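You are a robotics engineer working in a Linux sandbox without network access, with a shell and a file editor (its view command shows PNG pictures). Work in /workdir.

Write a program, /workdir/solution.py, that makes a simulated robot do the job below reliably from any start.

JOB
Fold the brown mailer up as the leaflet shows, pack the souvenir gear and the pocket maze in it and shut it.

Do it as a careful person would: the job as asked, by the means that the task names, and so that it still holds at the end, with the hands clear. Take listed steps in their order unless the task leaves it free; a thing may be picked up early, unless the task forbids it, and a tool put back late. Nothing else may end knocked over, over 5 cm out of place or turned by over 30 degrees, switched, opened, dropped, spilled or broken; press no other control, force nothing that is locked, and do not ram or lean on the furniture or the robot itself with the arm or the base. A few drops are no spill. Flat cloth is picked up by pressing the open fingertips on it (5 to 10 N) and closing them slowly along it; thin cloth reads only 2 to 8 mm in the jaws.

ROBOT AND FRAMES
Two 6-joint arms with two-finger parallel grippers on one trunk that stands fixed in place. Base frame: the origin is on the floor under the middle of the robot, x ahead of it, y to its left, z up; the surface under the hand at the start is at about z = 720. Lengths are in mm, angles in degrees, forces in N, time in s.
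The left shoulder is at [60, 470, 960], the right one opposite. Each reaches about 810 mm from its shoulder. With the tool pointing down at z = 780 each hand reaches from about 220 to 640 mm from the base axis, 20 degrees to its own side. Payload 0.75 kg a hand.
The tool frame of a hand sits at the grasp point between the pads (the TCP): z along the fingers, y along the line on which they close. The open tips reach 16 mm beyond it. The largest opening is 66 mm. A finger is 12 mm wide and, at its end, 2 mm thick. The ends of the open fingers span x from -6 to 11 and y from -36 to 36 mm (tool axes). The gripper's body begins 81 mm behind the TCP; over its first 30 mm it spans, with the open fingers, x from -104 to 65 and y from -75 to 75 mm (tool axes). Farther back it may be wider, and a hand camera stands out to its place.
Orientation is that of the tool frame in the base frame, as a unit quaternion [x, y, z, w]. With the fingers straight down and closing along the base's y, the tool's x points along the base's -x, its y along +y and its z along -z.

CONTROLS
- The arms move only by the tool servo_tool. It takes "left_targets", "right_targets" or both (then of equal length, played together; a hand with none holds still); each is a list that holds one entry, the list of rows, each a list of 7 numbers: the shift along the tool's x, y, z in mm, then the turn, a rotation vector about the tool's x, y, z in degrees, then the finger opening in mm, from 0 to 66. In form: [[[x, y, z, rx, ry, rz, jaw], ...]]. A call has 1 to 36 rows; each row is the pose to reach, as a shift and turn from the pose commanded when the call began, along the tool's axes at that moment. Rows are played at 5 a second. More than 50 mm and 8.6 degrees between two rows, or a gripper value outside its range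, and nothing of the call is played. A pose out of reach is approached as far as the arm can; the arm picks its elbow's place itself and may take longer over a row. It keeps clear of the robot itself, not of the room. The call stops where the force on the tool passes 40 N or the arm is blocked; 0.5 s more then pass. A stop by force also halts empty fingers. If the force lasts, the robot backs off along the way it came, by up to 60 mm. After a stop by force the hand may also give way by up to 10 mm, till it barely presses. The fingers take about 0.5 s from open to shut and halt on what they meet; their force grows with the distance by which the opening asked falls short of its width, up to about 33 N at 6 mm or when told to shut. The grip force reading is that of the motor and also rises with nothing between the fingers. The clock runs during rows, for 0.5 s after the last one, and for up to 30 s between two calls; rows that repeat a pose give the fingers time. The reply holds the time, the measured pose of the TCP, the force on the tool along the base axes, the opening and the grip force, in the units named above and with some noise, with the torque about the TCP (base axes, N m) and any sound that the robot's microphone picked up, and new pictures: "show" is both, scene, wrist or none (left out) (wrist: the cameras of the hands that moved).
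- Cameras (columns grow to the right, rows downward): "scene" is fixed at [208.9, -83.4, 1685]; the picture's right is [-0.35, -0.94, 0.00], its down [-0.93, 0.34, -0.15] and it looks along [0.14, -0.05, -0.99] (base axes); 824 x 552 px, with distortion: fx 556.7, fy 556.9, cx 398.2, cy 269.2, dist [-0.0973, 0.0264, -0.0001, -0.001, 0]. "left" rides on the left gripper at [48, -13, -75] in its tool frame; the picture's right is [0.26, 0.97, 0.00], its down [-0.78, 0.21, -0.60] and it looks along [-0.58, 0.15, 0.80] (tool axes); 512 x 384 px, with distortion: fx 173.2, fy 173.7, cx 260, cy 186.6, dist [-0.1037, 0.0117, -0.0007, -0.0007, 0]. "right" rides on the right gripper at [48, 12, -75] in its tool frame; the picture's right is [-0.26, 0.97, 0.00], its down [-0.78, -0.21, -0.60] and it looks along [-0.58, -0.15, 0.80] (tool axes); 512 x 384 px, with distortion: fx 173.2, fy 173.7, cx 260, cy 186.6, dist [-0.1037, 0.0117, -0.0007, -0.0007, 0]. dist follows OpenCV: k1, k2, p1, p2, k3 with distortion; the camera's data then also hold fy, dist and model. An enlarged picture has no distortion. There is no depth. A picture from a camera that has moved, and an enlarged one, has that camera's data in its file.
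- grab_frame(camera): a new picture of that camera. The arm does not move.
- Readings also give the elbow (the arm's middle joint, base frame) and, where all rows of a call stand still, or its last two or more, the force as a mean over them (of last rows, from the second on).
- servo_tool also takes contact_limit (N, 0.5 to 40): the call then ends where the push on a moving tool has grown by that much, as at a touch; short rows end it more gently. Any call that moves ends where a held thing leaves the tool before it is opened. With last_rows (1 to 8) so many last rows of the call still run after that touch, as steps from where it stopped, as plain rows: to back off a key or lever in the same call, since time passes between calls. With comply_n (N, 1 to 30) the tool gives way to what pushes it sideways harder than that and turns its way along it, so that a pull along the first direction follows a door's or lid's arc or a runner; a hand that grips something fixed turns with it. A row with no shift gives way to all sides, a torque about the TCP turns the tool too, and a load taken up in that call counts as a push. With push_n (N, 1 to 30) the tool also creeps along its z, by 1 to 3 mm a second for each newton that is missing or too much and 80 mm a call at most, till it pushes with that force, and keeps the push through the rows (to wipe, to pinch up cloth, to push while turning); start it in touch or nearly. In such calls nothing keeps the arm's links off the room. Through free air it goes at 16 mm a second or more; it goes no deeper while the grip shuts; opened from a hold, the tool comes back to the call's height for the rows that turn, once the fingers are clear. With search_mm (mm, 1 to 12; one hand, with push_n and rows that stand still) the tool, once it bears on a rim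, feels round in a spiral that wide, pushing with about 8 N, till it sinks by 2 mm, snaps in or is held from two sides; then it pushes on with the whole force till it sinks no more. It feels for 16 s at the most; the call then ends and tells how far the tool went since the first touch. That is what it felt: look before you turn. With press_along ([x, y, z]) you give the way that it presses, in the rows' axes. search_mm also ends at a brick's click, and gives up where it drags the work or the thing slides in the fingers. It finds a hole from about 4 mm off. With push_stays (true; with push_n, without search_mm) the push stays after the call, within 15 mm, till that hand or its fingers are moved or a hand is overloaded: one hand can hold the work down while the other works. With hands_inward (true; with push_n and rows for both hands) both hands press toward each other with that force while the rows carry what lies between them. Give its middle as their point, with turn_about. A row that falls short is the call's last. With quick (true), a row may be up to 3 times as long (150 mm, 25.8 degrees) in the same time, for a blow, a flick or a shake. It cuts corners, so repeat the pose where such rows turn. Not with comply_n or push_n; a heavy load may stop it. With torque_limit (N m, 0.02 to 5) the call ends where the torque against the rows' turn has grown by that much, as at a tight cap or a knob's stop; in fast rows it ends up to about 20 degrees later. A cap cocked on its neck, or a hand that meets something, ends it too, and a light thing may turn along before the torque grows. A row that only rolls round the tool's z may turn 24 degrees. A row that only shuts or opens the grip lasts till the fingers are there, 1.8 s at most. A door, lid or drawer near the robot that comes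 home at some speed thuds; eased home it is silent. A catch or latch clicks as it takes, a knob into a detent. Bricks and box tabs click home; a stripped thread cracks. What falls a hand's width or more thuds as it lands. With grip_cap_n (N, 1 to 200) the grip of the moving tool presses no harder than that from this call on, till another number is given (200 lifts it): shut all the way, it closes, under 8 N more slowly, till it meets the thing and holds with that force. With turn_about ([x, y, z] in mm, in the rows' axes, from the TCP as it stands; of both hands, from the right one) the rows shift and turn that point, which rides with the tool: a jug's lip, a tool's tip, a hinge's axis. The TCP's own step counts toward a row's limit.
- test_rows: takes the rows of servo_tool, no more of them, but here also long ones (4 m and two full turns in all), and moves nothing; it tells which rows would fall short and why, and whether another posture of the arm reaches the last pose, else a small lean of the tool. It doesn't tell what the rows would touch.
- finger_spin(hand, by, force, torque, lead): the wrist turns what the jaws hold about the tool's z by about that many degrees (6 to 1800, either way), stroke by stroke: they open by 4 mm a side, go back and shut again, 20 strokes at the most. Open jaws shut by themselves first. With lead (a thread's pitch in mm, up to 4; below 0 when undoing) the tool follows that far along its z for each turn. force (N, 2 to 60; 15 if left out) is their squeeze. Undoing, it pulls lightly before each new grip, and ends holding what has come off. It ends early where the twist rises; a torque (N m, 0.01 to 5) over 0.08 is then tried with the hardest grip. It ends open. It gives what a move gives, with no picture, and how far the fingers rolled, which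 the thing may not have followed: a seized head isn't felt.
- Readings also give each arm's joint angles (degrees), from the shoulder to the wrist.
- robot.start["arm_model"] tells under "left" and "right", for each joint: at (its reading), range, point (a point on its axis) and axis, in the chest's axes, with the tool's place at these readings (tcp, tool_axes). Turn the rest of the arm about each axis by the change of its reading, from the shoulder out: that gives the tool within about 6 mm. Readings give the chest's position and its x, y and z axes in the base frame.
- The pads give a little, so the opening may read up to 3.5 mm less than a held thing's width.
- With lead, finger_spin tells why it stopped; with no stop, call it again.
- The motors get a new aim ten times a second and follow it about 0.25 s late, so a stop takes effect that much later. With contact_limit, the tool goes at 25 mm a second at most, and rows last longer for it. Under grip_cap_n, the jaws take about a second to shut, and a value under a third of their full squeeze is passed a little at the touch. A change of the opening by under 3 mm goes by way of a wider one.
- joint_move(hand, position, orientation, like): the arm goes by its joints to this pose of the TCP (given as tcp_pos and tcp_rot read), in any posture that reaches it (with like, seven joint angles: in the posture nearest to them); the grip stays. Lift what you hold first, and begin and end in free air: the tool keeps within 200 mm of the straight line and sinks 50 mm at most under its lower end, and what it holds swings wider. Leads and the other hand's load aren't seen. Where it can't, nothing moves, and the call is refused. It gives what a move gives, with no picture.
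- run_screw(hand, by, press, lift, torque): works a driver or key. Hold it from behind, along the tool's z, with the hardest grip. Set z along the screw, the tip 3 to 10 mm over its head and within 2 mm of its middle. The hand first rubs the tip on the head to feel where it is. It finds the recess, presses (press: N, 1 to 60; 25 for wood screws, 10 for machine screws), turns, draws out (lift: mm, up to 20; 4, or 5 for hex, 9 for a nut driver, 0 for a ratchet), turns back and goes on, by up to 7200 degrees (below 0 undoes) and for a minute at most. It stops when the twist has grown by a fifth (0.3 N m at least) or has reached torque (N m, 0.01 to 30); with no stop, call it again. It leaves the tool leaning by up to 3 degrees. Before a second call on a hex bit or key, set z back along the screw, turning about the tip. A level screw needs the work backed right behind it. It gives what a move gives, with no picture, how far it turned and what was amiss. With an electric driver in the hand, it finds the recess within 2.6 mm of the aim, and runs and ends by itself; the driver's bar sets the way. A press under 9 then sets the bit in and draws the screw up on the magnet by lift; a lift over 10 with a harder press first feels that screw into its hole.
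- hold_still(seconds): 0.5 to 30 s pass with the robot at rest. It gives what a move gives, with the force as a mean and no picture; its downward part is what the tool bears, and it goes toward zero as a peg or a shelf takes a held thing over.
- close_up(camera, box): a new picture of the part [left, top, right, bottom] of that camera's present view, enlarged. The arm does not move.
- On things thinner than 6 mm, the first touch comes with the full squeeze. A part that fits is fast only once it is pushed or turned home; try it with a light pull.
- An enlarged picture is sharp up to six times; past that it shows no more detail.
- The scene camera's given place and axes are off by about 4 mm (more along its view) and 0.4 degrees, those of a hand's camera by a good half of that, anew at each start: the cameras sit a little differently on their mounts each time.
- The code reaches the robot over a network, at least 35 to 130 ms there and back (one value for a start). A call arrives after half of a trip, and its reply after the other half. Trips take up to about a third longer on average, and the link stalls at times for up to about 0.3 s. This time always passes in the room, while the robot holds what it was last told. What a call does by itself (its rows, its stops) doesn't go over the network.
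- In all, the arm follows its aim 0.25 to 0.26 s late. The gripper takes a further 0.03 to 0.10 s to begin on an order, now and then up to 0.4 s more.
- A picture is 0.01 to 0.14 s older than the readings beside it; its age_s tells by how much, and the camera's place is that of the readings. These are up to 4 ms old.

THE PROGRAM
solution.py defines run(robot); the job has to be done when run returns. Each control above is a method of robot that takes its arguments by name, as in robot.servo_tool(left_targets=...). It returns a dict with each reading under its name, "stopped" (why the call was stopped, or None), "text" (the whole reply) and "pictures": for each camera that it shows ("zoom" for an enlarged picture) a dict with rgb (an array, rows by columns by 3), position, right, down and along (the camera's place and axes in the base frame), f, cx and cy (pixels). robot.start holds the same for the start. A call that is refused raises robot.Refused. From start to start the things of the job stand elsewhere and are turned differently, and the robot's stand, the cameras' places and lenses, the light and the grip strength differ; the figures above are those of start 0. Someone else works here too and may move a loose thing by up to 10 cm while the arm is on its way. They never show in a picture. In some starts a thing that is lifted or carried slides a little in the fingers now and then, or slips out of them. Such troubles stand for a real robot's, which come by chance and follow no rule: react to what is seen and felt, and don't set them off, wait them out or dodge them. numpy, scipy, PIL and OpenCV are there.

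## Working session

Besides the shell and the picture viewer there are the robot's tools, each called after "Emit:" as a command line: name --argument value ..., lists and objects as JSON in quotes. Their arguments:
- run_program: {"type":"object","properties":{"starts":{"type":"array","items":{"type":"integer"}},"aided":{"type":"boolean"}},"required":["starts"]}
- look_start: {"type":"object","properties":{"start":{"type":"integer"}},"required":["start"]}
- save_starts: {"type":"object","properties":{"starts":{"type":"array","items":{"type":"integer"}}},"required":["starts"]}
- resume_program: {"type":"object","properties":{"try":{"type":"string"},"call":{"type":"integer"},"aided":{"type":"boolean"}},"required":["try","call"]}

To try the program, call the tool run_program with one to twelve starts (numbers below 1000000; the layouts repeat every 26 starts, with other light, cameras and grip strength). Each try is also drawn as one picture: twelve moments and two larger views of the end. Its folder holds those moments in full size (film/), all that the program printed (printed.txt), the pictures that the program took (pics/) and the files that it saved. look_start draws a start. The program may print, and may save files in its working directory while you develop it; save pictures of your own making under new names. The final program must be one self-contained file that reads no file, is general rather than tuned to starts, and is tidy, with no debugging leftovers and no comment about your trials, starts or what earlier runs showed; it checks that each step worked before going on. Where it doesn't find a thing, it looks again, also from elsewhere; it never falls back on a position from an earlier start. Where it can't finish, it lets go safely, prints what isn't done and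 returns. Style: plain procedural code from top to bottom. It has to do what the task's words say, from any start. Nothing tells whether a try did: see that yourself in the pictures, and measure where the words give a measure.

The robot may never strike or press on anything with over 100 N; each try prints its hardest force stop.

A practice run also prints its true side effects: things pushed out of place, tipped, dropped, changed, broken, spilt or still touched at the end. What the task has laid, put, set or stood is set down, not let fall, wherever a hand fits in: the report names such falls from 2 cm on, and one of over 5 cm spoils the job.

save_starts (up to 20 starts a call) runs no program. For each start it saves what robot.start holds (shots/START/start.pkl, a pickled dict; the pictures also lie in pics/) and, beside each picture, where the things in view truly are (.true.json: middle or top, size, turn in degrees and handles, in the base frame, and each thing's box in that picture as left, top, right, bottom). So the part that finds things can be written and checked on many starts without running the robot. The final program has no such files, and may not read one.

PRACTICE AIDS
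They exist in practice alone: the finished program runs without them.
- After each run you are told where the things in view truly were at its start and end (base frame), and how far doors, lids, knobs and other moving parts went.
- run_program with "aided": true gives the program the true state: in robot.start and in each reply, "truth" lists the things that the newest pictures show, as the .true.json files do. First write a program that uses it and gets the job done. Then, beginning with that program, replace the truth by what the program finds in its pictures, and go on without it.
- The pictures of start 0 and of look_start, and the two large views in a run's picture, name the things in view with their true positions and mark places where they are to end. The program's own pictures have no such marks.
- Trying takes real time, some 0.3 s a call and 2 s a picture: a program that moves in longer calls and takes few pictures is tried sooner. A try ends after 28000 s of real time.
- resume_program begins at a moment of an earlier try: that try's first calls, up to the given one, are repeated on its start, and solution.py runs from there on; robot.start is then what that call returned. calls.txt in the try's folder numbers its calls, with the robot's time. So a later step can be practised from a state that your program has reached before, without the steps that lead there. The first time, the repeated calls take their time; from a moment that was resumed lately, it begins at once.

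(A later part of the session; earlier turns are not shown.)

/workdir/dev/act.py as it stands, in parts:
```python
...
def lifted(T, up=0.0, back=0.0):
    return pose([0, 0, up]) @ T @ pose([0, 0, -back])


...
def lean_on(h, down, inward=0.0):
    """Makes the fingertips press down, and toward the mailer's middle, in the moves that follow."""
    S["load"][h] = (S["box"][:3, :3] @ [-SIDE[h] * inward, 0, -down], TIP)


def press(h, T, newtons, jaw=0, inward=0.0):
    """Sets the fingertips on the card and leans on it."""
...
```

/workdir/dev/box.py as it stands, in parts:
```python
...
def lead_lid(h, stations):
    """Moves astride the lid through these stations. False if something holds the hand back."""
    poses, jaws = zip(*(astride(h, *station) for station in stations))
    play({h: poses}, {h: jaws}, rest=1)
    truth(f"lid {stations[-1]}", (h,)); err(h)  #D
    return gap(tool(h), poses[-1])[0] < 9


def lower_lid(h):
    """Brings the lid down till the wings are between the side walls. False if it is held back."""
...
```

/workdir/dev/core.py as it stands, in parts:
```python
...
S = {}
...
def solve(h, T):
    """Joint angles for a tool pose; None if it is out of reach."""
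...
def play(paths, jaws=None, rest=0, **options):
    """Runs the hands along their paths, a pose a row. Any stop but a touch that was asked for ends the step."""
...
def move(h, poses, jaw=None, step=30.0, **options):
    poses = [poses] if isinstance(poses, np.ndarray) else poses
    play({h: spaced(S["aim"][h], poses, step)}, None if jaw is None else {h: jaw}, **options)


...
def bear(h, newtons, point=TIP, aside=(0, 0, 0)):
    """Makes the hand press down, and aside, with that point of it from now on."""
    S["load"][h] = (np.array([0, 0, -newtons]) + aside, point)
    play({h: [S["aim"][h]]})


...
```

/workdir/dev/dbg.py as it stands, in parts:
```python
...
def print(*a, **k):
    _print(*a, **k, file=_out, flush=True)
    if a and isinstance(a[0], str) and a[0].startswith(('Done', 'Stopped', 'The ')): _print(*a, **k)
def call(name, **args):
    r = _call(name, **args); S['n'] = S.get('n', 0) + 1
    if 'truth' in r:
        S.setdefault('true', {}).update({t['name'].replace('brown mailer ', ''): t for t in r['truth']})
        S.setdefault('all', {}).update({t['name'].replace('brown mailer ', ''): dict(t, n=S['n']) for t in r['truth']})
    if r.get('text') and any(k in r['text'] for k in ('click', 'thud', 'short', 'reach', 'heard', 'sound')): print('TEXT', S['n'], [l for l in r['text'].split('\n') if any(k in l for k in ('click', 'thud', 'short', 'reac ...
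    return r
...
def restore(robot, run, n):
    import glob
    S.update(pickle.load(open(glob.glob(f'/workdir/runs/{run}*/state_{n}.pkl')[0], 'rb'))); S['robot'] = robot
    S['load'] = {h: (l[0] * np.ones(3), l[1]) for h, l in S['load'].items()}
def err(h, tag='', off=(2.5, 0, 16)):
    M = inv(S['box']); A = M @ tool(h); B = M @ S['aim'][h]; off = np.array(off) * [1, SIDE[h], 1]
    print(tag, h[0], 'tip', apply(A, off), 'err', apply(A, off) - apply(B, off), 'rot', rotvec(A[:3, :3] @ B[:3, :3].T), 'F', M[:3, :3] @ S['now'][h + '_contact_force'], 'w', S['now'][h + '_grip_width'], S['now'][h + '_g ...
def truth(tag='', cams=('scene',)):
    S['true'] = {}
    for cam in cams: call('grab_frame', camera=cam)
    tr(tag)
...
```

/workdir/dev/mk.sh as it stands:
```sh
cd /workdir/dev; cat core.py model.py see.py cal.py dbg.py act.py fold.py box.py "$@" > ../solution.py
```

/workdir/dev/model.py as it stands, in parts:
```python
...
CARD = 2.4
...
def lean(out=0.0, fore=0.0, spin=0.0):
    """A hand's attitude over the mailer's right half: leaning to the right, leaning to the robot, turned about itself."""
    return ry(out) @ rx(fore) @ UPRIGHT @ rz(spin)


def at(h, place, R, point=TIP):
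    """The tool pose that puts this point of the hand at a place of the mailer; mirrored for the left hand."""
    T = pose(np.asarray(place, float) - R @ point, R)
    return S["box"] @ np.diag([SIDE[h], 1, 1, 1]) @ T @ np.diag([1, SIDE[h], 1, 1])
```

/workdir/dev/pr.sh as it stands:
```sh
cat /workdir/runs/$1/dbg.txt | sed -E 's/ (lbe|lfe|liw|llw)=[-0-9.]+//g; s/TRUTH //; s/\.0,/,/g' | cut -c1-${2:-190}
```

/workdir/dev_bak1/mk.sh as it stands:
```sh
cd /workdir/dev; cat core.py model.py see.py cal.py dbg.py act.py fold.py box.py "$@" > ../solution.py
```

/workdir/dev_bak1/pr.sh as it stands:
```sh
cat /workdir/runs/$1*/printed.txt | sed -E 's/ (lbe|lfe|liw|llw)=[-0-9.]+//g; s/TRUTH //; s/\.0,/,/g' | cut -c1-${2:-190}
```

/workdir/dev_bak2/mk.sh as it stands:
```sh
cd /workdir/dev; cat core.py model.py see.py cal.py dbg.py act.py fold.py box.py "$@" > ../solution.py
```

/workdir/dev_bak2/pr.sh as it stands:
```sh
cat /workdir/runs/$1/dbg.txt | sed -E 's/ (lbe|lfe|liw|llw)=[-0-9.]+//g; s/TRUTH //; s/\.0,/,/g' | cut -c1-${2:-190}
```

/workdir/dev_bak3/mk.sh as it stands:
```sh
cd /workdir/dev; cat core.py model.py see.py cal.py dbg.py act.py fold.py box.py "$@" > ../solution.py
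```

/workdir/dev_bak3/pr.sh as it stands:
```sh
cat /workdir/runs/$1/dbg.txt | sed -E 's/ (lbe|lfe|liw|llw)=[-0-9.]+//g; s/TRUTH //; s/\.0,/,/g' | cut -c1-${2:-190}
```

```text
truly, at the end (base frame, mm): brown mailer left wall top middle [345.0, 127.0, 781.0], turned to 82.9 degrees (shut 90.0, open 0.0); brown mailer left outer wall middle [345.0, 130.0, 751.0], turned to 89.6 degrees (shut 90.0, open 0.0); brown mailer left inner wall middle [345.0, 123.0, 752.0], turned to 96.3 degrees (shut 90.0, open 0.0); brown mailer left lid wing middle [346.0, 117.0, 757.0], turned to 92.9 degrees (shut 90.0, open 0.0); brown mailer right wall top middle [346.0, -44.0, 781.0], turned to 83.6 degrees (shut 90.0, open 0.0); brown mailer lid middle [346.0, 41.0, 778.0], turned to 91.3 degrees (shut 90.0, open 0.0); purple plug middle [400.0, 518.0, 728.0], turned -90.0 degrees; brown mailer right outer wall middle [346.0, -47.0, 751.0], turned to 89.6 degrees (shut 90.0, open 0.0); brown mailer right inner wall middle [346.0, -40.0, 752.0], turned to 95.6 degrees (shut 90.0, open 0.0); brown mailer front wall middle [292.0, 41.0, 751.0], turned to 89.0 degrees (shut 90.0, open 0.0); brown mailer tuck flap middle [295.0, 41.0, 750.0], turned to 88.3 degrees (shut 90.0, open 0.0); brown mailer back wall middle [397.0, 42.0, 751.0], turned to 91.3 degrees (shut 90.0, open 0.0); purple lead middle [293.0, 555.0, 723.0]; purple plug middle [400.0, 592.0, 728.0], turned -90.0 degrees
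truly, parts that move: brown mailer front wall turns from 90 (shut) to 0 (open) degrees: 0 at the start, 0 to 140.6 on the way, 89 at the end; brown mailer left outer wall turns from 90 (shut) to 0 (open) degrees: -0 at the start, -0.2 to 90.5 on the way, 89.6 at the end; brown mailer left front ear turns from 90 (shut) to 0 (open) degrees: -0 at the start, -12 to 140.7 on the way, 89.5 at the end; brown mailer back wall turns from 90 (shut) to 0 (open) degrees: -0 at the start, -0.1 to 142.4 on the way, 91.3 at the end; brown mailer left wall top turns from 90 (shut) to 0 (open) degrees: 0 at the start, 0 to 92.5 on the way, 82.9 at the end; brown mailer left back ear turns from 90 (shut) to 0 (open) degrees: 0 at the start, -15.2 to 137.8 on the way, 89.5 at the end; brown mailer left inner wall turns from 90 (shut) to 0 (open) degrees: 0 at the start, 0 to 108.4 on the way, 96.3 at the end; brown mailer right outer wall turns from 90 (shut) to 0 (open) degrees: -0 at the start, -0.2 to 90.6 on the way, 89.6 at the end
Done.

start 7: the program ran to its end; ended at 1180 s after 584 calls; force stops 0; side effects: none; picture: runs/070_start7/film.png
truly, at the start (base frame, mm): brown mailer middle [388.0, 144.0, 721.0], turned -90.0 degrees; souvenir gear middle [359.0, -144.0, 728.0], turned -164.0 degrees; brown mailer inside top [392.0, 144.0, 723.0], turned -90.0 degrees; pocket maze middle [507.0, -49.0, 728.0], turned 144.0 degrees; brown mailer left outer wall middle [389.0, 262.0, 721.0], turned to -0.0 degrees (shut 90.0, open 0.0); brown mailer front wall middle [306.0, 145.0, 721.0], turned to 0.0 degrees (shut 90.0, open 0.0); brown mailer left front ear middle [308.0, 253.0, 721.0], turned to -0.0 degrees (shut 90.0, open 0.0); brown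 mailer left wall top middle [389.0, 295.0, 721.0], turned to 0.0 degrees (shut 90.0, open 0.0); brown mailer back wall middle [470.0, 144.0, 721.0], turned to -0.0 degrees (shut 90.0, open 0.0); brown mailer left back ear middle [469.0, 252.0, 721.0], turned to 0.0 degrees (shut 90.0, open 0.0); brown mailer left inner wall middle [389.0, 328.0, 721.0], turned to 0.0 degrees (shut 90.0, open 0.0); brown mailer right outer wall middle [387.0, 26.0, 721.0], turned to -0.0 degrees (shut 90.0, open 0.0); brown mailer right front ear middle [307.0, 37.0, 721.0], turned to -0.0 degrees (shut 90.0, open 0.0); brown mailer right back ear middle [468.0, 36.0, 721.0], turned to 0.0 degrees (shut 90.0, open 0.0); brown mailer lid middle [550.0, 143.0, 721.0], turned to -0.0 degrees (shut 90.0, open 0.0); brown mailer left lid wing middle [551.0, 242.0, 721.0], turned to 0.0 degrees (shut 90.0, open 0.0)
truly, at the end (base frame, mm): brown mailer left wall top middle [334.0, 124.0, 781.0], turned to 82.9 degrees (shut 90.0, open 0.0); brown mailer left outer wall middle [334.0, 127.0, 751.0], turned to 89.6 degrees (shut 90.0, open 0.0); brown mailer left inner wall middle [334.0, 120.0, 752.0], turned to 96.3 degrees (shut 90.0, open 0.0); brown mailer left lid wing middle [335.0, 114.0, 757.0], turned to 95.1 degrees (shut 90.0, open 0.0); brown mailer right wall top middle [345.0, -46.0, 781.0], turned to 81.0 degrees (shut 90.0, open 0.0); brown mailer lid middle [340.0, 39.0, 778.0], turned to 91.2 degrees (shut 90.0, open 0.0); brown mailer right outer wall middle [345.0, -50.0, 751.0], turned to 89.6 degrees (shut 90.0, open 0.0); brown mailer right inner wall middle [345.0, -42.0, 753.0], turned to 98.2 degrees (shut 90.0, open 0.0); brown mailer tuck flap middle [290.0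, 36.0, 750.0], turned to 88.3 degrees (shut 90.0, open 0.0); brown mailer front wall middle [287.0, 35.0, 751.0], turned to 89.0 degrees (shut 90.0, open 0.0); brown mailer back wall middle [391.0, 42.0, 751.0], turned to 91.3 degrees (shut 90.0, open 0.0); purple plug middle [450.0, 568.0, 728.0], turned -90.0 degrees; purple lead middle [343.0, 605.0, 723.0]; purple plug middle [450.0, 642.0, 728.0], turned -90.0 degrees
truly, parts that move: brown mailer left outer wall turns from 90 (shut) to 0 (open) degrees: -0 at the start, -0.2 to 90.5 on the way, 89.6 at the end; brown mailer front wall turns from 90 (shut) to 0 (open) degrees: 0 at the start, 0 to 142.5 on the way, 89 at the end; brown mailer left front ear turns from 90 (shut) to 0 (open) degrees: -0 at the start, -17 to 140.1 on the way, 89.5 at the end; brown mailer left wall top turns from 90 (shut) to 0 (open) degrees: 0 at the start, 0 to 91 on the way, 82.9 at the end; brown mailer back wall turns from 90 (shut) to 0 (open) degrees: -0 at the start, -0.1 to 142.5 on the way, 91.3 at the end; brown mailer left back ear turns from 90 (shut) to 0 (open) degrees: 0 at the start, -15.2 to 139.9 on the way, 89.5 at the end; brown mailer left inner wall turns from 90 (shut) to 0 (open) degrees: 0 at the start, -0.1 to 108.3 on the way, 96.3 at the end; brown mailer right outer wall turns from 90 (shut) to 0 (open) degrees: -0 at the start, -0.2 to 90.5 on the way, 89.6 at the end
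Done.

start 25: the program ran to its end; ended at 1224 s after 599 calls; force stops 0; side effects: none; picture: runs/070_start25/film.png
truly, at the start (base frame, mm): brown mailer middle [336.0, 153.0, 721.0], turned -106.0 degrees; souvenir gear middle [371.0, -122.0, 728.0], turned -50.0 degrees; brown mailer inside top [340.0, 152.0, 723.0], turned -106.0 degrees; pocket maze middle [258.0, -39.0, 731.0], turned 12.0 degrees; brown mailer right inner wall middle [285.0, -23.0, 721.0], turned to 0.0 degrees (shut 90.0, open 0.0); brown mailer right wall top middle [294.0, 8.0, 721.0], turned to -0.0 degrees (shut 90.0, open 0.0); brown mailer right back ear middle [383.0, 27.0, 721.0], turned to -0.0 degrees (shut 90.0, open 0.0); brown mailer right outer wall middle [303.0, 40.0, 721.0], turned to -0.0 degrees (shut 90.0, open 0.0); brown mailer left outer wall middle [369.0, 266.0, 721.0], turned to 0.0 degrees (shut 90.0, open 0.0); brown mailer right lid wing middle [465.0, 13.0, 721.0], turned to 0.0 degrees (shut 90.0, open 0.0); brown mailer left back ear middle [443.0, 234.0, 721.0], turned to 0.0 degrees (shut 90.0, open 0.0); brown mailer back wall middle [415.0, 130.0, 721.0], turned to -0.0 degrees (shut 90.0, open 0.0); brown mailer left wall top middle [378.0, 298.0, 721.0], turned to 0.0 degrees (shut 90.0, open 0.0); brown mailer left front ear middle [288.0, 279.0, 721.0], turned to -0.0 degrees (shut 90.0, open 0.0); brown mailer front wall middle [257.0, 176.0, 721.0], turned to 0.0 degrees (shut 90.0, open 0.0); brown mailer left inner wall middle [387.0, 329.0, 721.0], turned to 0.0 degrees (shut 90.0, open 0.0)
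truly, at the end (base frame, mm): brown mailer left wall top middle [339.0, 126.0, 781.0], turned to 83.3 degrees (shut 90.0, open 0.0); brown mailer left outer wall middle [339.0, 130.0, 751.0], turned to 89.6 degrees (shut 90.0, open 0.0); brown mailer left inner wall middle [339.0, 122.0, 752.0], turned to 96.0 degrees (shut 90.0, open 0.0); brown mailer left lid wing middle [340.0, 117.0, 757.0], turned to 92.0 degrees (shut 90.0, open 0.0); brown mailer right wall top middle [347.0, -44.0, 781.0], turned to 82.1 degrees (shut 90.0, open 0.0); brown mailer lid middle [343.0, 41.0, 778.0], turned to 91.3 degrees (shut 90.0, open 0.0); brown mailer right outer wall middle [348.0, -47.0, 751.0], turned to 89.6 degrees (shut 90.0, open 0.0); brown mailer right inner wall middle [347.0, -40.0, 752.0], turned to 97.2 degrees (shut 90.0, open 0.0); brown mailer front wall middle [290.0, 39.0, 751.0], turned to 89.0 degrees (shut 90.0, open 0.0); brown mailer tuck flap middle [293.0, 39.0, 750.0], turned to 88.3 degrees (shut 90.0, open 0.0); brown mailer back wall middle [395.0, 44.0, 751.0], turned to 91.3 degrees (shut 90.0, open 0.0); purple plug middle [400.0, 568.0, 728.0], turned -90.0 degrees; mailer leaflet middle [738.0, 184.0, 853.0], turned -95.0 degrees
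truly, parts that move: brown mailer right inner wall turns from 90 (shut) to 0 (open) degrees: 0 at the start, 0 to 109.5 on the way, 97.2 at the end; brown mailer right wall top turns from 90 (shut) to 0 (open) degrees: -0 at the start, -0 to 84.3 on the way, 82.1 at the end; brown mailer right back ear turns from 90 (shut) to 0 (open) degrees: -0 at the start, -17.8 to 138.7 on the way, 89.9 at the end; brown mailer right outer wall turns from 90 (shut) to 0 (open) degrees: -0 at the start, -0.2 to 90.5 on the way, 89.6 at the end; brown mailer left outer wall turns from 90 (shut) to 0 (open) degrees: 0 at the start, -0.2 to 90.5 on the way, 89.6 at the end; brown mailer right lid wing turns from 90 (shut) to 0 (open) degrees: 0 at the start, -0.4 to 158.5 on the way, 93 at the end; brown mailer left back ear turns from 90 (shut) to 0 (open) degrees: 0 at the start, -15 to 136.5 on the way, 89.5 at the end; brown mailer back wall turns from 90 (shut) to 0 (open) degrees: -0 at the start, -0.1 to 142.5 on the way, 91.3 at the end
Done.

start 0: the program ran to its end; ended at 1009 s after 506 calls; force stops 1, the hardest at 40 N; side effects: none; picture: runs/070_start0/film.png
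truly, at the start (base frame, mm): brown mailer middle [318.0, -67.0, 721.0], turned -59.0 degrees; souvenir gear middle [303.0, -281.0, 728.0], turned 103.0 degrees; brown mailer inside top [321.0, -65.0, 723.0], turned -59.0 degrees; pocket maze middle [506.0, -253.0, 728.0], turned -45.0 degrees; brown mailer left back ear middle [331.0, 67.0, 721.0], turned to 0.0 degrees (shut 90.0, open 0.0); brown mailer back wall middle [388.0, -25.0, 721.0], turned to -0.0 degrees (shut 90.0, open 0.0); brown mailer left lid wing middle [406.0, 101.0, 721.0], turned to 0.0 degrees (shut 90.0, open 0.0); brown mailer left outer wall middle [257.0, 34.0, 721.0], turned to -0.0 degrees (shut 90.0, open 0.0); brown mailer lid middle [457.0, 17.0, 721.0], turned to -0.0 degrees (shut 90.0, open 0.0); brown mailer left wall top middle [240.0, 62.0, 721.0], turned to 0.0 degrees (shut 90.0, open 0.0); brown mailer right inner wall middle [413.0, -224.0, 721.0], turned to 0.0 degrees (shut 90.0, open 0.0); brown mailer left inner wall middle [223.0, 89.0, 721.0], turned to 0.0 degrees (shut 90.0, open 0.0); brown mailer right wall top middle [396.0, -196.0, 721.0], turned to 0.0 degrees (shut 90.0, open 0.0); brown mailer right front ear middle [305.0, -201.0, 721.0], turned to -0.0 degrees (shut 90.0, open 0.0); brown mailer right back ear middle [443.0, -118.0, 721.0], turned to 0.0 degrees (shut 90.0, open 0.0); brown mailer left front ear middle [193.0, -17.0, 721.0], turned to -0.0 degrees (shut 90.0, open 0.0)
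truly, at the end (base frame, mm): brown mailer middle [369.0, 17.0, 721.0], turned -99.0 degrees; souvenir gear middle [523.0, -73.0, 728.0], turned 55.0 degrees; brown mailer inside top [373.0, 16.0, 723.0], turned -99.0 degrees; pocket maze middle [489.0, -134.0, 728.0], turned -34.0 degrees; brown mailer left inner wall middle [395.0, 176.0, 781.0], turned to 11.1 degrees (shut 90.0, open 0.0); brown mailer right inner wall middle [341.0, -155.0, 761.0], turned to 14.4 degrees (shut 90.0, open 0.0); brown mailer left wall top middle [391.0, 153.0, 759.0], turned to -1.5 degrees (shut 90.0, open 0.0); purple plug middle [350.0, 418.0, 728.0], turned -90.0 degrees; brown mailer right wall top middle [346.0, -128.0, 743.0], turned to 0.7 degrees (shut 90.0, open 0.0); brown mailer left lid wing middle [459.0, 101.0, 829.0], turned to 14.7 degrees (shut 90.0, open 0.0); brown mailer right lid wing middle [433.0, -94.0, 828.0], turned to 0.1 degrees (shut 90.0, open 0.0); brown mailer left front ear middle [350.0, 109.0, 752.0], turned to 82.0 degrees (shut 90.0, open 0.0); brown mailer left outer wall middle [387.0, 127.0, 739.0], turned to 36.5 degrees (shut 90.0, open 0.0); purple lead middle [243.0, 455.0, 723.0]; purple plug middle [350.0, 492.0, 728.0], turned -90.0 degrees; brown mailer left back ear middle [421.0, 98.0, 755.0], turned to 79.6 degrees (shut 90.0, open 0.0)
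truly, parts that move: brown mailer left back ear turns from 90 (shut) to 0 (open) degrees: 0 at the start, -16 to 137.4 on the way, 79.6 at the end; brown mailer back wall turns from 90 (shut) to 0 (open) degrees: -0 at the start, -0.1 to 142.9 on the way, 74.9 at the end; brown mailer left lid wing turns from 90 (shut) to 0 (open) degrees: 0 at the start, 0 to 36.6 on the way, 14.7 at the end; brown mailer left outer wall turns from 90 (shut) to 0 (open) degrees: -0 at the start, -0.2 to 87.6 on the way, 36.5 at the end; brown mailer lid turns from 90 (shut) to 0 (open) degrees: -0 at the start, -0.4 to 5.8 on the way, 0.3 at the end; brown mailer left wall top turns from 90 (shut) to 0 (open) degrees: 0 at the start, -1.5 to 7.9 on the way, -1.5 at the end; brown mailer right inner wall turns from 90 (shut) to 0 (open) degrees: 0 at the start, 0 to 36.7 on the way, 14.4 at the end; brown mailer left inner wall turns from 90 (shut) to 0 (open) degrees: 0 at the start, -0.2 to 37.3 on the way, 11.1 at the end
The step broke off: stopped in row 24 (left hand): the force on the tool passed its limit at 40 N (the readings are from after the stop); the commanded pose is now the measured one
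The step broke off: the right hand found no hold
The step broke off: the right hand found no hold
Stopped: the right wall's tabs are not in their slots. Not done: fold the mailer; pack the gear and the maze; shut the mailer

start 12: the program ran to its end; ended at 1259 s after 608 calls; force stops 0; side effects: none; picture: runs/070_start12/film.png
truly, at the start (base frame, mm): brown mailer middle [352.0, -6.0, 721.0], turned -56.0 degrees; souvenir gear middle [374.0, -241.0, 728.0], turned 115.0 degrees; brown mailer inside top [355.0, -3.0, 723.0], turned -56.0 degrees; pocket maze middle [529.0, -222.0, 728.0], turned -76.0 degrees; brown mailer back wall middle [420.0, 40.0, 721.0], turned to -0.0 degrees (shut 90.0, open 0.0); brown mailer lid middle [486.0, 85.0, 721.0], turned to -0.0 degrees (shut 90.0, open 0.0); brown mailer left back ear middle [358.0, 129.0, 721.0], turned to 0.0 degrees (shut 90.0, open 0.0); brown mailer right back ear middle [479.0, -50.0, 721.0], turned to 0.0 degrees (shut 90.0, open 0.0); brown mailer left lid wing middle [432.0, 167.0, 721.0], turned to 0.0 degrees (shut 90.0, open 0.0); brown mailer right lid wing middle [542.0, 4.0, 721.0], turned to 0.0 degrees (shut 90.0, open 0.0); brown mailer left outer wall middle [286.0, 92.0, 721.0], turned to -0.0 degrees (shut 90.0, open 0.0); brown mailer right outer wall middle [418.0, -103.0, 721.0], turned to -0.0 degrees (shut 90.0, open 0.0); brown mailer tuck flap middle [550.0, 128.0, 721.0], turned to -0.0 degrees (shut 90.0, open 0.0); brown mailer front wall middle [284.0, -51.0, 721.0], turned to 0.0 degrees (shut 90.0, open 0.0); brown mailer left wall top middle [267.0, 120.0, 721.0], turned to 0.0 degrees (shut 90.0, open 0.0); brown mailer right wall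 top middle [436.0, -131.0, 721.0], turned to 0.0 degrees (shut 90.0, open 0.0)
truly, at the end (base frame, mm): brown mailer left wall top middle [343.0, 124.0, 781.0], turned to 83.5 degrees (shut 90.0, open 0.0); brown mailer left outer wall middle [343.0, 128.0, 751.0], turned to 89.6 degrees (shut 90.0, open 0.0); brown mailer left inner wall middle [343.0, 120.0, 752.0], turned to 95.7 degrees (shut 90.0, open 0.0); brown mailer left lid wing middle [345.0, 114.0, 757.0], turned to 94.4 degrees (shut 90.0, open 0.0); purple lead middle [343.0, 505.0, 723.0]; purple plug middle [450.0, 468.0, 728.0], turned -90.0 degrees; brown mailer right wall top middle [352.0, -46.0, 781.0], turned to 83.0 degrees (shut 90.0, open 0.0); brown mailer lid middle [348.0, 39.0, 778.0], turned to 91.2 degrees (shut 90.0, open 0.0); brown mailer right outer wall middle [353.0, -49.0, 751.0], turned to 89.6 degrees (shut 90.0, open 0.0); brown mailer right inner wall middle [352.0, -42.0, 752.0], turned to 96.2 degrees (shut 90.0, open 0.0); brown mailer right lid wing middle [353.0, -37.0, 757.0], turned to 93.0 degrees (shut 90.0, open 0.0); brown mailer front wall middle [295.0, 36.0, 751.0], turned to 89.0 degrees (shut 90.0, open 0.0); brown mailer tuck flap middle [298.0, 36.0, 750.0], turned to 88.3 degrees (shut 90.0, open 0.0); brown mailer back wall middle [400.0, 42.0, 751.0], turned to 91.3 degrees (shut 90.0, open 0.0); purple plug middle [450.0, 542.0, 728.0], turned -90.0 degrees
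truly, parts that move: brown mailer back wall turns from 90 (shut) to 0 (open) degrees: -0 at the start, -0.1 to 142.6 on the way, 91.3 at the end; brown mailer lid turns from 90 (shut) to 0 (open) degrees: -0 at the start, -3.2 to 91.3 on the way, 91.2 at the end; brown mailer left back ear turns from 90 (shut) to 0 (open) degrees: 0 at the start, -15.6 to 138.4 on the way, 89.5 at the end; brown mailer right back ear turns from 90 (shut) to 0 (open) degrees: 0 at the start, -18.1 to 139.1 on the way, 89.5 at the end; brown mailer left lid wing turns from 90 (shut) to 0 (open) degrees: 0 at the start, 0 to 160.5 on the way, 94.4 at the end; brown mailer right lid wing turns from 90 (shut) to 0 (open) degrees: 0 at the start, -2.4 to 158.3 on the way, 93 at the end; brown mailer left outer wall turns from 90 (shut) to 0 (open) degrees: -0 at the start, -0.2 to 90.5 on the way, 89.6 at the end; brown mailer right outer wall turns from 90 (shut) to 0 (open) degrees: -0 at the start, -0.2 to 90.5 on the way, 89.6 at the end
Done.
```

```bash
cd /workdir; for s in 10 0; do echo "=== $s"; sh dev/pr.sh 070_start$s 200 | sed -n '/MARK raised/,$p' | head -42 | sed -E 's/ r(iw|lw)=14\.[0-9]//'; done
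```

```text
=== 10
MARK raised call 407 t 775.3
  fit right 0.93 0.88 0.88 [377.6  40.9] -91.2 moved [-0.2  1.7] b=74.7
survey [368, 38, 722.0] -92.0 0 bw=74.3 fw=90.9 low=43.0 rfe=86.8 riw=15.8
squeezed [368, 38, 722.0] -92.0 0 bw=74.3 fw=90.8 low=43.0 rbe=78.6 rfe=90.6 riw=15.4 row=35.7
 r tip [ 85.2 -16.8  10.8] err [-0.8 -0.8 -0.2] rot [ 0.3 -0.2  0.2] F [-0.3 -0.5  5.5] w 2.2 15.2
rocked [368, 38, 722.0] -92.0 0 bw=74.3 fw=91.4 low=43.0 rbe=78.6 rfe=90.6 riw=15.4 row=35.7
 r tip [ 85.7 -16.5   9.6] err [-0.3 -0.5 -1.4] rot [-0.  -0.2  0.2] F [12.6 -5.4  8.9] w 3.1 18.1
  fit right 0.90 0.74 0.90 [378.7  40.1] -91.2 moved [0.7 1.1] b=74.6
survey [369, 38, 722.0] -92.0 0 bw=74.3 fw=90.7 low=43.0 rbe=78.6 rfe=86.0 riw=15.1 row=35.7
press r tip [ 86.7 -25.7  53.4] err [ 2.7 -0.7 -9.6] rot [-0.4 -0.6 -0.2] F [-5.7  6.4 12.9] w 0.1 20.0
pressed [369, 37, 722.0] -92.0 0 fw=90.2 low=43.0 rbe=78.6 rfe=84.6 riw=15.1 row=34.9
  fit right 0.87 0.72 0.87 [377.3  39.1] -91.8 moved [ 1.1 -1.3] b=74.6
survey [368, 37, 722.0] -92.0 0 bw=74.3 fw=89.9 low=43.0 rbe=78.6 rfe=84.2 riw=15.1 row=32.9
  fit right 0.85 0.68 0.85 [377.4  38.9] -91.8 moved [0.2 0.1] b=74.5
survey [368, 37, 722.0] -92.0 0 bw=74.3 fw=89.9 low=43.0 rfe=84.3 riw=15.1
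squeezed [368, 37, 722.0] -92.0 0 bw=74.3 fw=90.0 low=43.0 rbe=78.5 rfe=90.3 riw=15.1 row=35.6
 r tip [ 84.6 -16.4  11.5] err [-1.4 -0.4  0.5] rot [ 0.1 -0.3 -0.2] F [ 6.2 -1.6  4.8] w 2.4 14.9
rocked [368, 36, 722.0] -93.0 0 bw=74.3 fw=90.9 low=43.0 rbe=78.5 rfe=90.3 riw=15.1 row=35.7
 r tip [ 85.4 -17.   10.4] err [-0.6 -1.  -0.6] rot [ 0.3  0.2 -0.5] F [ 8.8 -4.3  8.9] w 2.8 17.1
  fit right 0.85 0.73 0.85 [377.3  38.8] -92.0 moved [ 0.1 -0.1] b=74.6
survey [368, 36, 722.0] -93.0 0 bw=74.3 fw=90.4 low=43.0 rbe=78.5 rfe=86.0 riw=15.0 row=35.6
press r tip [ 87.  -23.5  52.5] err [  3.    1.5 -10.5] rot [-0.4 -0.5 -0.6] F [-4.1  5.4 13.5] w 0.0 19.8
The step broke off: the right hand found no hold
  fit right 0.73 0.67 0.73 [364.4  32.7] -99.6 moved [  6.5 -12.7] b=73.9
survey [357, 30, 721.0] -100.0 0 bw=74.3 fw=82.3 low=41.6 rbe=78.5 rfe=79.4 riw=15.0 row=26.7
  fit left 0.95 [366.1  32.1] -100.1 moved [0.4 1.8] f=81.3 b=74.4
survey [357, 30, 721.0] -100.0 0 bw=74.3 fw=82.3 low=41.6 riw=15.0 row=26.7
pinched j2.3 g26.3 F[-0.   1.3  8.1] [357, 30, 722.0] -100.0 0 bw=74.3 fw=81.1 low=41.6 rbe=78.5 rfe=79.4 row=26.8
  fit right 0.93 0.74 0.93 [365.5  31.5] -99.2 moved [ 0.6 -0.5] b=74.2
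survey [357, 29, 721.0] -100.0 0 bw=74.3 fw=89.1 low=41.4 rbe=78.5 rfe=80.2 row=25.0
squeezed [357, 29, 722.0] -100.0 0 bw=74.3 fw=90.1 low=41.4 rbe=78.5 rfe=90.9 row=26.6
 r tip [ 84.6 -15.3  10.4] err [-1.4  0.7 -0.6] rot [ 0.3 -0.2 -0. ] F [ 1.1 -0.4  5.4] w 2.2 14.7
rocked [357, 28, 722.0] -100.0 0 bw=74.3 fw=90.8 low=41.4 rbe=78.5 rfe=90.3 row=26.6
 r tip [ 86.1 -15.4   9.5] err [ 0.1  0.6 -1.5] rot [ 0.  -0.1 -0.3] F [10.9 -3.9  7.9] w 2.7 17.4
  fit right 0.93 0.74 0.93 [366.7  30.4] -99.4 moved [0.9 1.3] b=74.4
survey [357, 28, 722.0] -100.0 0 bw=74.3 fw=90.9 low=41.4 rbe=78.5 rfe=86.0 row=26.6
press r tip [ 88.1 -22.2  52.3] err [  4.1   2.8 -10.7] rot [-0.1 -0.7 -0.5] F [-7.3  5.9 12.9] w 0.1 20.1
The step broke off: the right hand found no hold
  fit right 0.65 0.66 0.65 0.62 0.60 0.62 [363.1  29.8] -100.8 moved [ 1.2 -3.4] b=74.5
survey [355, 27, 721.0] -101.0 0 bw=74.3 fw=82.3 low=40.2 rbe=78.4 rfe=69.0 row=18.0
  fit left 0.92 [365.   27.1] -100.7 moved [2.2 2.3] f=80.5 b=75.0
survey [355, 27, 721.0] -101.0 0 bw=74.3 fw=82.3 low=40.2 row=18.0
=== 0
MARK raised call 380 t 772.5
  fit right 0.94 0.83 0.93 [378.1  35.7] -91.1 moved [-0.2  1.6] b=76.1
survey [380, 33, 722.0] -92.0 0 bw=75.5 fw=90.5 low=44.8 rfe=86.4 riw=15.5
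squeezed [380, 33, 722.0] -92.0 0 bw=75.5 fw=90.6 low=44.8 rbe=78.2 rfe=91.1 riw=15.0 row=35.2
 r tip [ 84.5 -15.9  11.1] err [-1.5  0.1  0.1] rot [ 0.2 -0.1  0.3] F [ 3.5 -1.1  3.8] w 2.1 15.2
rocked [380, 33, 722.0] -92.0 0 bw=75.5 fw=91.0 low=44.8 rbe=78.2 rfe=90.1 riw=15.0 row=35.2
 r tip [ 86.  -15.9  10.4] err [-0.   0.1 -0.6] rot [ 0.1  0.2 -0.6] F [ 7.6 -3.2  6.9] w 2.9 18.4
  fit right 0.92 0.73 0.92 [378.   35.2] -91.2 moved [ 0.5 -0.1] b=76.1
survey [380, 32, 722.0] -92.0 0 bw=75.5 fw=90.6 low=44.7 rbe=78.2 rfe=85.4 row=35.2
press r tip [ 86.5 -27.7  55.8] err [ 2.5 -2.7 -7.2] rot [-0.3 -0.6  0.3] F [-1.9  3.3 20.4] w 0.1 22.6
pressed [380, 32, 721.0] -92.0 0 fw=90.8 low=44.7 rbe=78.2 rfe=85.5 row=35.2
  fit right 0.92 0.75 0.92 [378.2  35.1] -91.2 moved [0.1 0.2] b=76.0
survey [380, 32, 722.0] -92.0 0 bw=75.5 fw=90.6 low=44.7 rbe=78.2 rfe=85.4 row=35.2
  fit right 0.93 0.75 0.93 [378.4  35.1] -91.3 moved [-0.   0.2] b=76.1
survey [380, 32, 722.0] -92.0 0 bw=75.5 fw=90.5 low=44.7 rfe=85.4
squeezed [380, 32, 722.0] -92.0 0 bw=75.5 fw=90.4 low=44.7 rbe=78.2 rfe=90.8 row=34.7
 r tip [ 84.7 -15.3  10.9] err [-1.3  0.7 -0.1] rot [ 0.4 -0.1  0.2] F [ 2.6 -1.7  4.6] w 2.1 19.1
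rocked [380, 32, 722.0] -92.0 0 bw=75.5 fw=90.9 low=44.7 rbe=78.2 rfe=90.5 row=34.7
 r tip [ 85.6 -15.4  10.2] err [-0.4  0.6 -0.8] rot [ 0.1  0.2 -0.3] F [ 7.  -3.   7.3] w 3.2 16.5
  fit right 0.93 0.74 0.93 [377.9  34.8] -91.4 moved [ 0.3 -0.5] b=76.0
survey [380, 32, 722.0] -93.0 0 bw=75.4 fw=90.4 low=44.7 rbe=78.2 rfe=85.4 row=34.7
press r tip [ 86.6 -25.3  53.2] err [ 2.6 -0.3 -9.8] rot [-0.1 -0.5  0.3] F [-5.6  5.4 12.6] w 0.0 26.1
The step broke off: the right hand found no hold
  fit right 0.81 0.72 0.81 [368.8  28.8] -96.1 moved [ 6.2 -8.9] b=75.8
survey [370, 26, 721.0] -97.0 0 bw=75.4 fw=83.4 low=43.4 rbe=78.1 rfe=77.2 row=23.1
  fit left 0.94 [368.1  28.4] -96.8 moved [ 0.5 -0.6] f=82.0 b=75.4
survey [370, 26, 721.0] -97.0 0 bw=75.4 fw=83.4 low=43.4
pinched j2.2 g33.0 F[-2.8 -1.3  5.9] [370, 26, 721.0] -97.0 0 bw=75.4 fw=81.5 low=43.4 rbe=78.1 rfe=77.2 row=23.2
  fit right 0.91 0.71 0.91 [368.   28.6] -96.1 moved [-0.2 -0.1] b=75.4
survey [370, 26, 722.0] -97.0 0 bw=75.4 fw=89.0 low=43.3 rbe=78.1 rfe=77.6 row=20.2
squeezed [371, 26, 722.0] -97.0 0 bw=75.4 fw=89.7 low=43.3 rbe=78.1 rfe=90.2 row=23.0
 r tip [ 84.9 -16.7   9.8] err [-1.1 -0.7 -1.2] rot [ 0.1 -0.1 -0.2] F [ 5.4 -2.4  2.7] w 1.9 18.4
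rocked [370, 25, 722.0] -98.0 0 bw=75.4 fw=90.3 low=43.3 rbe=78.1 rfe=90.9 row=23.0
 r tip [ 85.5 -16.8   9.1] err [-0.5 -0.8 -1.9] rot [ 0.1  0.4 -0.2] F [ 8.4 -3.4  7.1] w 3.1 18.6
  fit right 0.90 0.74 0.90 [369.2  27.8] -96.2 moved [0.6 1.3] b=75.7
survey [371, 26, 722.0] -97.0 0 bw=75.4 fw=90.4 low=43.3 rbe=78.1 rfe=85.4 row=23.0
press r tip [ 87.5 -27.4  55.8] err [ 3.5 -2.4 -7.2] rot [-0.3 -0.9  0. ] F [-1.9  3.4 19.4] w 0.0 23.1
pressed [371, 26, 722.0] -97.0 0 fw=91.1 low=43.3 rbe=78.1 rfe=85.3 row=23.0
  fit right 0.90 0.72 0.90 [369.1  28.1] -96.1 moved [-0.3 -0.1] b=75.7
survey [371, 25, 722.0] -97.0 0 bw=75.4 fw=90.8 low=43.3 rbe=78.1 rfe=85.4 row=23.0
  fit right 0.90 0.73 0.90 [369.5  28. ] -96.1 moved [0.  0.4] b=75.8
survey [371, 25, 722.0] -97.0 0 bw=75.4 fw=90.7 low=43.3 rfe=85.4
```

```bash
cd /workdir; sh dev/pr.sh 070_start6 190 | sed -n '/MARK wings/,$p' | sed -E 's/ (low|lwt|rbe|riw|row|rwt|rfe)=[-0-9.]+//g'; for s in 1 16 9 15 7 25 12; do sh dev/pr.sh 070_start$s 190 | sed -n '/MARK crea/,$p' | grep -A1 "^lid (13\|^lid (-1" | grep tip | cut -c1-110 | paste - - | sed -E 's/rot \[[^]]*\]//g';  grep "fit left" runs/070_start$s/dbg.txt | tail -1; done
```

```text
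MARK wings call 578 t 1167.2
  fit left 0.98 [345.   35.7] -89.8 moved [-1.   0.6] b=81.8
survey [344, 39, 721.0] -90.0 0 bw=83.6 fw=90.8 rlw=93.2 tf=68.9
detour left [6, 20] 20
lid (np.float64(37.0), 86) [342, 40, 721.0] -88.0 0 bw=91.3 fw=90.8 l=48.5 rlw=93.2 tf=68.8
 l tip [-10.8 -46.6 115.8] err [0.7 3.  2.4] rot [ 0.5 -0.4  0. ] F [2.  3.1 4.7] w 65.8 0.5
lid (65, 86) [342, 40, 721.0] -88.0 0 bw=91.3 fw=90.7 l=23.4 rlw=93.2 tf=68.8
 l tip [-11.  -18.  138.8] err [ 0.6 -1.1 -0.4] rot [-0.1 -0.3 -0.1] F [-9.3 -5.6 -0.9] w 66.2 0.0
detour left [4, 9] 9
  fit left 0.96 0.71 [341.6  39.8] -88.6 moved [-4.1 -3.4] l=22.1 b=91.5
survey [342, 40, 721.0] -88.0 0 bw=91.3 fw=90.7 l=23.1 rlw=93.1 tf=68.8
 None None None 
MARK creased call 589 t 1189.2
  fit left 0.98 [342.1  39.4] -88.6 moved [0.4 0.5] b=91.7
survey [342, 40, 721.0] -88.0 0 bw=91.3 fw=90.7 l=23.1 rlw=93.1 tf=68.8
lid (np.float64(37.0), 86) [342, 40, 721.0] -88.0 0 bw=91.3 fw=90.7 l=50.3 rlw=93.1 tf=69.3
 l tip [-11.  -47.3 115.7] err [0.5 2.3 2.3] rot [ 0.4 -0.1  0.2] F [1.9 2.5 4.8] w 65.6 1.1
lid (36, 65, 118) [342, 40, 721.0] -88.0 0 fw=90.7 l=58.1 rlw=93.1 tf=113.9
 l tip [-10.8 -22.4  92.3] err [ 0.7 -3.5 -0.6] rot [-0.3  0.   0.1] F [7.1 0.3 0. ] w 38.3 1.3
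stopped: 598 stopped in row 6 (left hand): the held thing left the tool; the commanded pose is now the measured one
lid (13, 65, 100, 15) [340, 41, 721.0] -88.0 0 fw=90.5 l=70.3 rlw=93.1 tf=114.3
 l tip [-11.2 -27.   77.8] err [0.4 3.8 5.3] rot [ 0.5 -0.1 -0.2] F [-11.1  -3.4   5. ] w 38.8 4.6
lid (-1, 67) [336, 42, 721.0] -85.0 0 fw=89.5 l=83.9 rlw=93.1 tf=95.3
 l tip [ -9.1 -45.9  67.6] err [2.4 2.8 6.9] rot [ 0.8 -0.7 -0.1] F [-1.1  0.1  7.3] w 65.9 0.5
detour left [13, 25] 25
  fit left 0.96 0.96 0.71 0.55 [336.1  39.9] -84.6 moved [-0.7 -5.9] l=84.4
survey [335, 43, 721.0] -85.0 0 bw=91.3 fw=89.4 l=84.9 rlw=93.1 tf=94.4
  probe lid 25 163 0.20
  probe lid 54 64 0.16
Done.
end [335, 43, 721.0] -85.0 0 l=84.9 tf=94.4
 None None None 
MARK end call 619 t 1242.0
 l tip [-11.7 -30.6  70.4] err [-0.2  0.1 -2.2]  F [-6.1 -3.2  4.2] w 38.1 0.3	 l tip [-13.7 -47.7  58.2] err [-2.1  0.9 -2.5]  F [0.8 2.7 6.7] w 66.1 0.8
  fit left 0.97 0.96 0.72 0.58 [332.5  42.9] -82.6 moved [-1.4 -7.9] l=84.5
 l tip [-12.4 -30.2  68.9] err [-0.9  0.6 -3.6]  F [-7.7 -4.9  3.4] w 39.1 0.0	 l tip [-13.7 -47.5  58.7] err [-2.1  1.1 -2. ]  F [-1.9  1.4 13. ] w 65.8 0.0
  fit left 0.94 0.94 0.72 0.51 [340.7  40. ] -86.2 moved [ 3.8 -0.3] l=85.6
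 l tip [-12.3 -29.9  70.9] err [-0.8  0.9 -1.6]  F [-3.  -1.3  5.2] w 40.8 5.3	 l tip [-14.2 -45.7  59.9] err [-2.6  2.9 -0.8]  F [-3.2  1.3 11.7] w 65.8 0.8
  fit left 0.98 0.97 0.71 0.59 [342.3  36.5] -87.4 moved [-0.  -2.1] l=85.4
 l tip [-11.4 -31.9  70. ] err [ 0.1 -1.1 -2.6]  F [-1.1 -1.9  5.3] w 39.7 2.0	 l tip [-13.4 -47.1  59. ] err [-1.9  1.5 -1.7]  F [ 0.4  3.  13.1] w 65.9 0.1
  fit left 0.99 0.98 0.71 0.51 [341.7  40.7] -89.8 moved [-0.1 -1.7] l=85.8
 l tip [-11.8 -30.8  70.3] err [-0.2 -0.  -2.3]  F [-7.  -5.   3.6] w 39.2 1.2	 l tip [-14.5 -46.1  58.6] err [-3.   2.6 -2.1]  F [-0.4  1.7 11.4] w 65.9 0.1
  fit left 0.97 0.97 0.73 0.49 [335.3  39.1] -86.8 moved [ 0.2 -2.2] l=85.6
 l tip [-11.5 -31.   68.9] err [ 0.  -0.2 -3.6]  F [-7.1 -4.8  5.1] w 39.2 1.2	 l tip [-14.  -47.2  60. ] err [-2.5  1.4 -0.7]  F [-3.6  0.7 13.9] w 66.1 0.0
  fit left 0.98 0.98 0.72 0.49 [340.2  41.2] -87.7 moved [ 0.7 -1.3] l=85.5
 l tip [-11.9 -32.2  69.1] err [-0.4 -1.5 -3.4]  F [-2.7 -2.8  4.2] w 38.6 0.0	 l tip [-13.6 -48.   58.8] err [-2.1  0.7 -1.9]  F [-3.2  1.5 15.1] w 65.8 0.1
  fit left 0.94 0.95 0.72 0.49 [340.8  36.4] -87.8 moved [ 1.6 -0.8] l=85.3
```

```bash
cd /workdir/dev; cat > r4.py <<'E'


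def run(robot):
    restore(robot, '070_start6', 589); S['mute'] = 'ear,outer,inner,top'
    h = 'left'
    bend = [(36, 82), (36, 78), (36, 74), (36, 68, 62), *((36, 65, tuck) for tuck in (70, 79, 88, 96, 104, 111, 118))]
    enter = [(34, 65, 118, 34), (32, 65, 118, 32), (30, 65, 118, 31), (28, 65, 118, 30), (25, 65, 116, 28), (22, 65, 113, 26),
             (19, 65, 109, 23), (16, 65, 105, 19), (13, 65, 100, 15)]
    lower = [(12, 65, 85, 14), (12, 65, 60, 14), *((slope, 67) for slope in range(11, -3, -2))]
    def fix(h, C):
        r = call("joint_move", hand=h, position=C[:3, 3].tolist(), orientation=Rotation.from_matrix(C[:3, :3]).as_quat().tolist(),
             like=np.insert(solve(h, C), 2, 0).tolist())
        S["command"][h] = C
        print('FIX', C[:3, 3], r['stopped'], r['text'][:330].replace('\n', ' | '))
    globals()['fix_command'] = fix
    lower_lid(h)
    for newtons, stations in ((3, bend), (6, enter), (6, lower)):
        lean_on(h, newtons)
        lead_lid(h, stations)
    bear(h, 12); err(h)
    fix(h, S['command'][h]); err(h)
    play({h: [S['aim'][h]]}); err(h)
    bear(h, 0)
    move(h, lifted(S["aim"][h], 30), jaw=66, step=12); err(h)
    fix(h, S['command'][h]); err(h)
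    truth('end', ('left',))
E
sh mk.sh r4.py
```

```text
(no output)
```

Emit:
resume_program --try "070_start6" --call 589 --aided true

```text
start 6: the program crashed; ended at 1197 s after 6 calls; force stops 1, the hardest at 41 N; side effects: none; picture: runs/071_start6/film.png
truly, at the start (base frame, mm): brown mailer middle [307.0, -39.0, 721.0], turned -83.0 degrees; souvenir gear middle [231.0, -217.0, 728.0], turned 16.0 degrees; brown mailer inside top [311.0, -39.0, 723.0], turned -83.0 degrees; pocket maze middle [491.0, -206.0, 728.0], turned 146.0 degrees; brown mailer left lid wing middle [456.0, 80.0, 721.0], turned to 0.0 degrees (shut 90.0, open 0.0); brown mailer left back ear middle [373.0, 78.0, 721.0], turned to 0.0 degrees (shut 90.0, open 0.0); brown mailer back wall middle [388.0, -29.0, 721.0], turned to -0.0 degrees (shut 90.0, open 0.0); brown mailer lid middle [468.0, -18.0, 721.0], turned to -0.0 degrees (shut 90.0, open 0.0); brown mailer left outer wall middle [292.0, 78.0, 721.0], turned to -0.0 degrees (shut 90.0, open 0.0); brown mailer left wall top middle [287.0, 110.0, 721.0], turned to 0.0 degrees (shut 90.0, open 0.0); brown mailer tuck flap middle [544.0, -8.0, 721.0], turned to -0.0 degrees (shut 90.0, open 0.0); brown mailer left inner wall middle [283.0, 142.0, 721.0], turned to 0.0 degrees (shut 90.0, open 0.0); brown mailer right lid wing middle [481.0, -116.0, 721.0], turned to 0.0 degrees (shut 90.0, open 0.0); brown mailer right back ear middle [401.0, -136.0, 721.0], turned to 0.0 degrees (shut 90.0, open 0.0); mailer leaflet middle [690.0, 35.0, 853.0], turned -83.0 degrees; brown mailer left front ear middle [213.0, 57.0, 721.0], turned to -0.0 degrees (shut 90.0, open 0.0)
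truly, at the end (base frame, mm): brown mailer middle [421.0, -111.0, 721.0], turned -97.0 degrees; brown mailer front wall middle [363.0, -104.0, 750.0], turned to 79.5 degrees (shut 90.0, open 0.0); brown mailer left front ear middle [397.0, -19.0, 753.0], turned to 80.4 degrees (shut 90.0, open 0.0); brown mailer left outer wall middle [435.0, 0.0, 739.0], turned to 36.3 degrees (shut 90.0, open 0.0); brown mailer left wall top middle [438.0, 27.0, 759.0], turned to 0.4 degrees (shut 90.0, open 0.0); brown mailer right front ear middle [375.0, -193.0, 753.0], turned to 85.0 degrees (shut 90.0, open 0.0); brown mailer left inner wall middle [440.0, 47.0, 783.0], turned to 15.1 degrees (shut 90.0, open 0.0); brown mailer left back ear middle [475.0, -27.0, 756.0], turned to 76.7 degrees (shut 90.0, open 0.0); brown mailer back wall middle [485.0, -119.0, 749.0], turned to 65.7 degrees (shut 90.0, open 0.0); brown mailer right inner wall middle [407.0, -218.0, 783.0], turned to 62.5 degrees (shut 90.0, open 0.0); brown mailer right outer wall middle [407.0, -221.0, 741.0], turned to 42.0 degrees (shut 90.0, open 0.0); brown mailer left lid wing middle [525.0, -25.0, 824.0], turned to 14.8 degrees (shut 90.0, open 0.0); brown mailer lid middle [518.0, -123.0, 822.0], turned to 0.0 degrees (shut 90.0, open 0.0); brown mailer right back ear middle [453.0, -205.0, 756.0], turned to 77.9 degrees (shut 90.0, open 0.0); brown mailer right lid wing middle [505.0, -221.0, 822.0], turned to 1.3 degrees (shut 90.0, open 0.0); brown mailer tuck flap middle [549.0, -127.0, 892.0], turned to 0.2 degrees (shut 90.0, open 0.0)
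truly, parts that move: brown mailer left lid wing turns from 90 (shut) to 0 (open) degrees: 0 at the start, 0 to 36.7 on the way, 14.8 at the end; brown mailer left back ear turns from 90 (shut) to 0 (open) degrees: 0 at the start, -15.9 to 132.8 on the way, 76.7 at the end; brown mailer back wall turns from 90 (shut) to 0 (open) degrees: -0 at the start, -0.2 to 143.1 on the way, 65.7 at the end; brown mailer lid turns from 90 (shut) to 0 (open) degrees: -0 at the start, -0.3 to 6.7 on the way, 0 at the end; brown mailer left outer wall turns from 90 (shut) to 0 (open) degrees: -0 at the start, -0.4 to 85.2 on the way, 36.3 at the end; brown mailer left wall top turns from 90 (shut) to 0 (open) degrees: 0 at the start, 0 to 9.1 on the way, 0.4 at the end; brown mailer tuck flap turns from 90 (shut) to 0 (open) degrees: -0 at the start, -0 to 0.4 on the way, 0.2 at the end; brown mailer left inner wall turns from 90 (shut) to 0 (open) degrees: 0 at the start, -0.1 to 38.2 on the way, 15.1 at the end
Traceback (most recent call last):
  File "solution.py", line 1741, in run
    lower_lid(h)
    ~~~~~~~~~^^^
  File "solution.py", line 1671, in lower_lid
    survey(h, {"back": 3})
    ~~~~~~^^^^^^^^^^^^^^^^
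  File "solution.py", line 904, in survey
    raise Failed("the mailer was not made out")
<run_path>.Failed: the mailer was not made out
```

```bash
cd /workdir; cat runs/071*/dbg.txt | cut -c1-420
```

```text
  fit left 0.08 0.27 [414.6 -64.7] -79.8 moved [106.3  70.5] b=89.2
  fit left 0.14 0.49 [ 425.1 -100. ] -97.5 moved [141.8  80.1] b=78.5
  fit left 0.12 0.39 [406.3 -93.5] -87.1 moved [134.9  61.4] b=101.6
```

```bash
cd /workdir/dev; cat > r4.py <<'E'


def run(robot):
    restore(robot, '067_start16', 70)
    h = 'left'
    def fix(h, C):
        r = call("joint_move", hand=h, position=C[:3, 3].tolist(), orientation=Rotation.from_matrix(C[:3, :3]).as_quat().tolist(),
             like=np.insert(solve(h, C), 2, 0).tolist())
        S["command"][h] = C
        print('FIX', C[:3, 3], r['stopped'], r['text'][:200].replace('\n', ' | '))
    T = at(h, [40, 20, CARD], lean(8, 0, -90))
    for N in (0, 3, 6, 12, 20):
        print('== N', N)
        press(h, T, N)
        fix(h, S['command'][h]); err(h)
        bear(h, 0)
        move(h, lifted(T, 30), step=12); err(h)
        fix(h, S['command'][h]); err(h)
E
sh mk.sh r4.py
```

```text
(no output)
```

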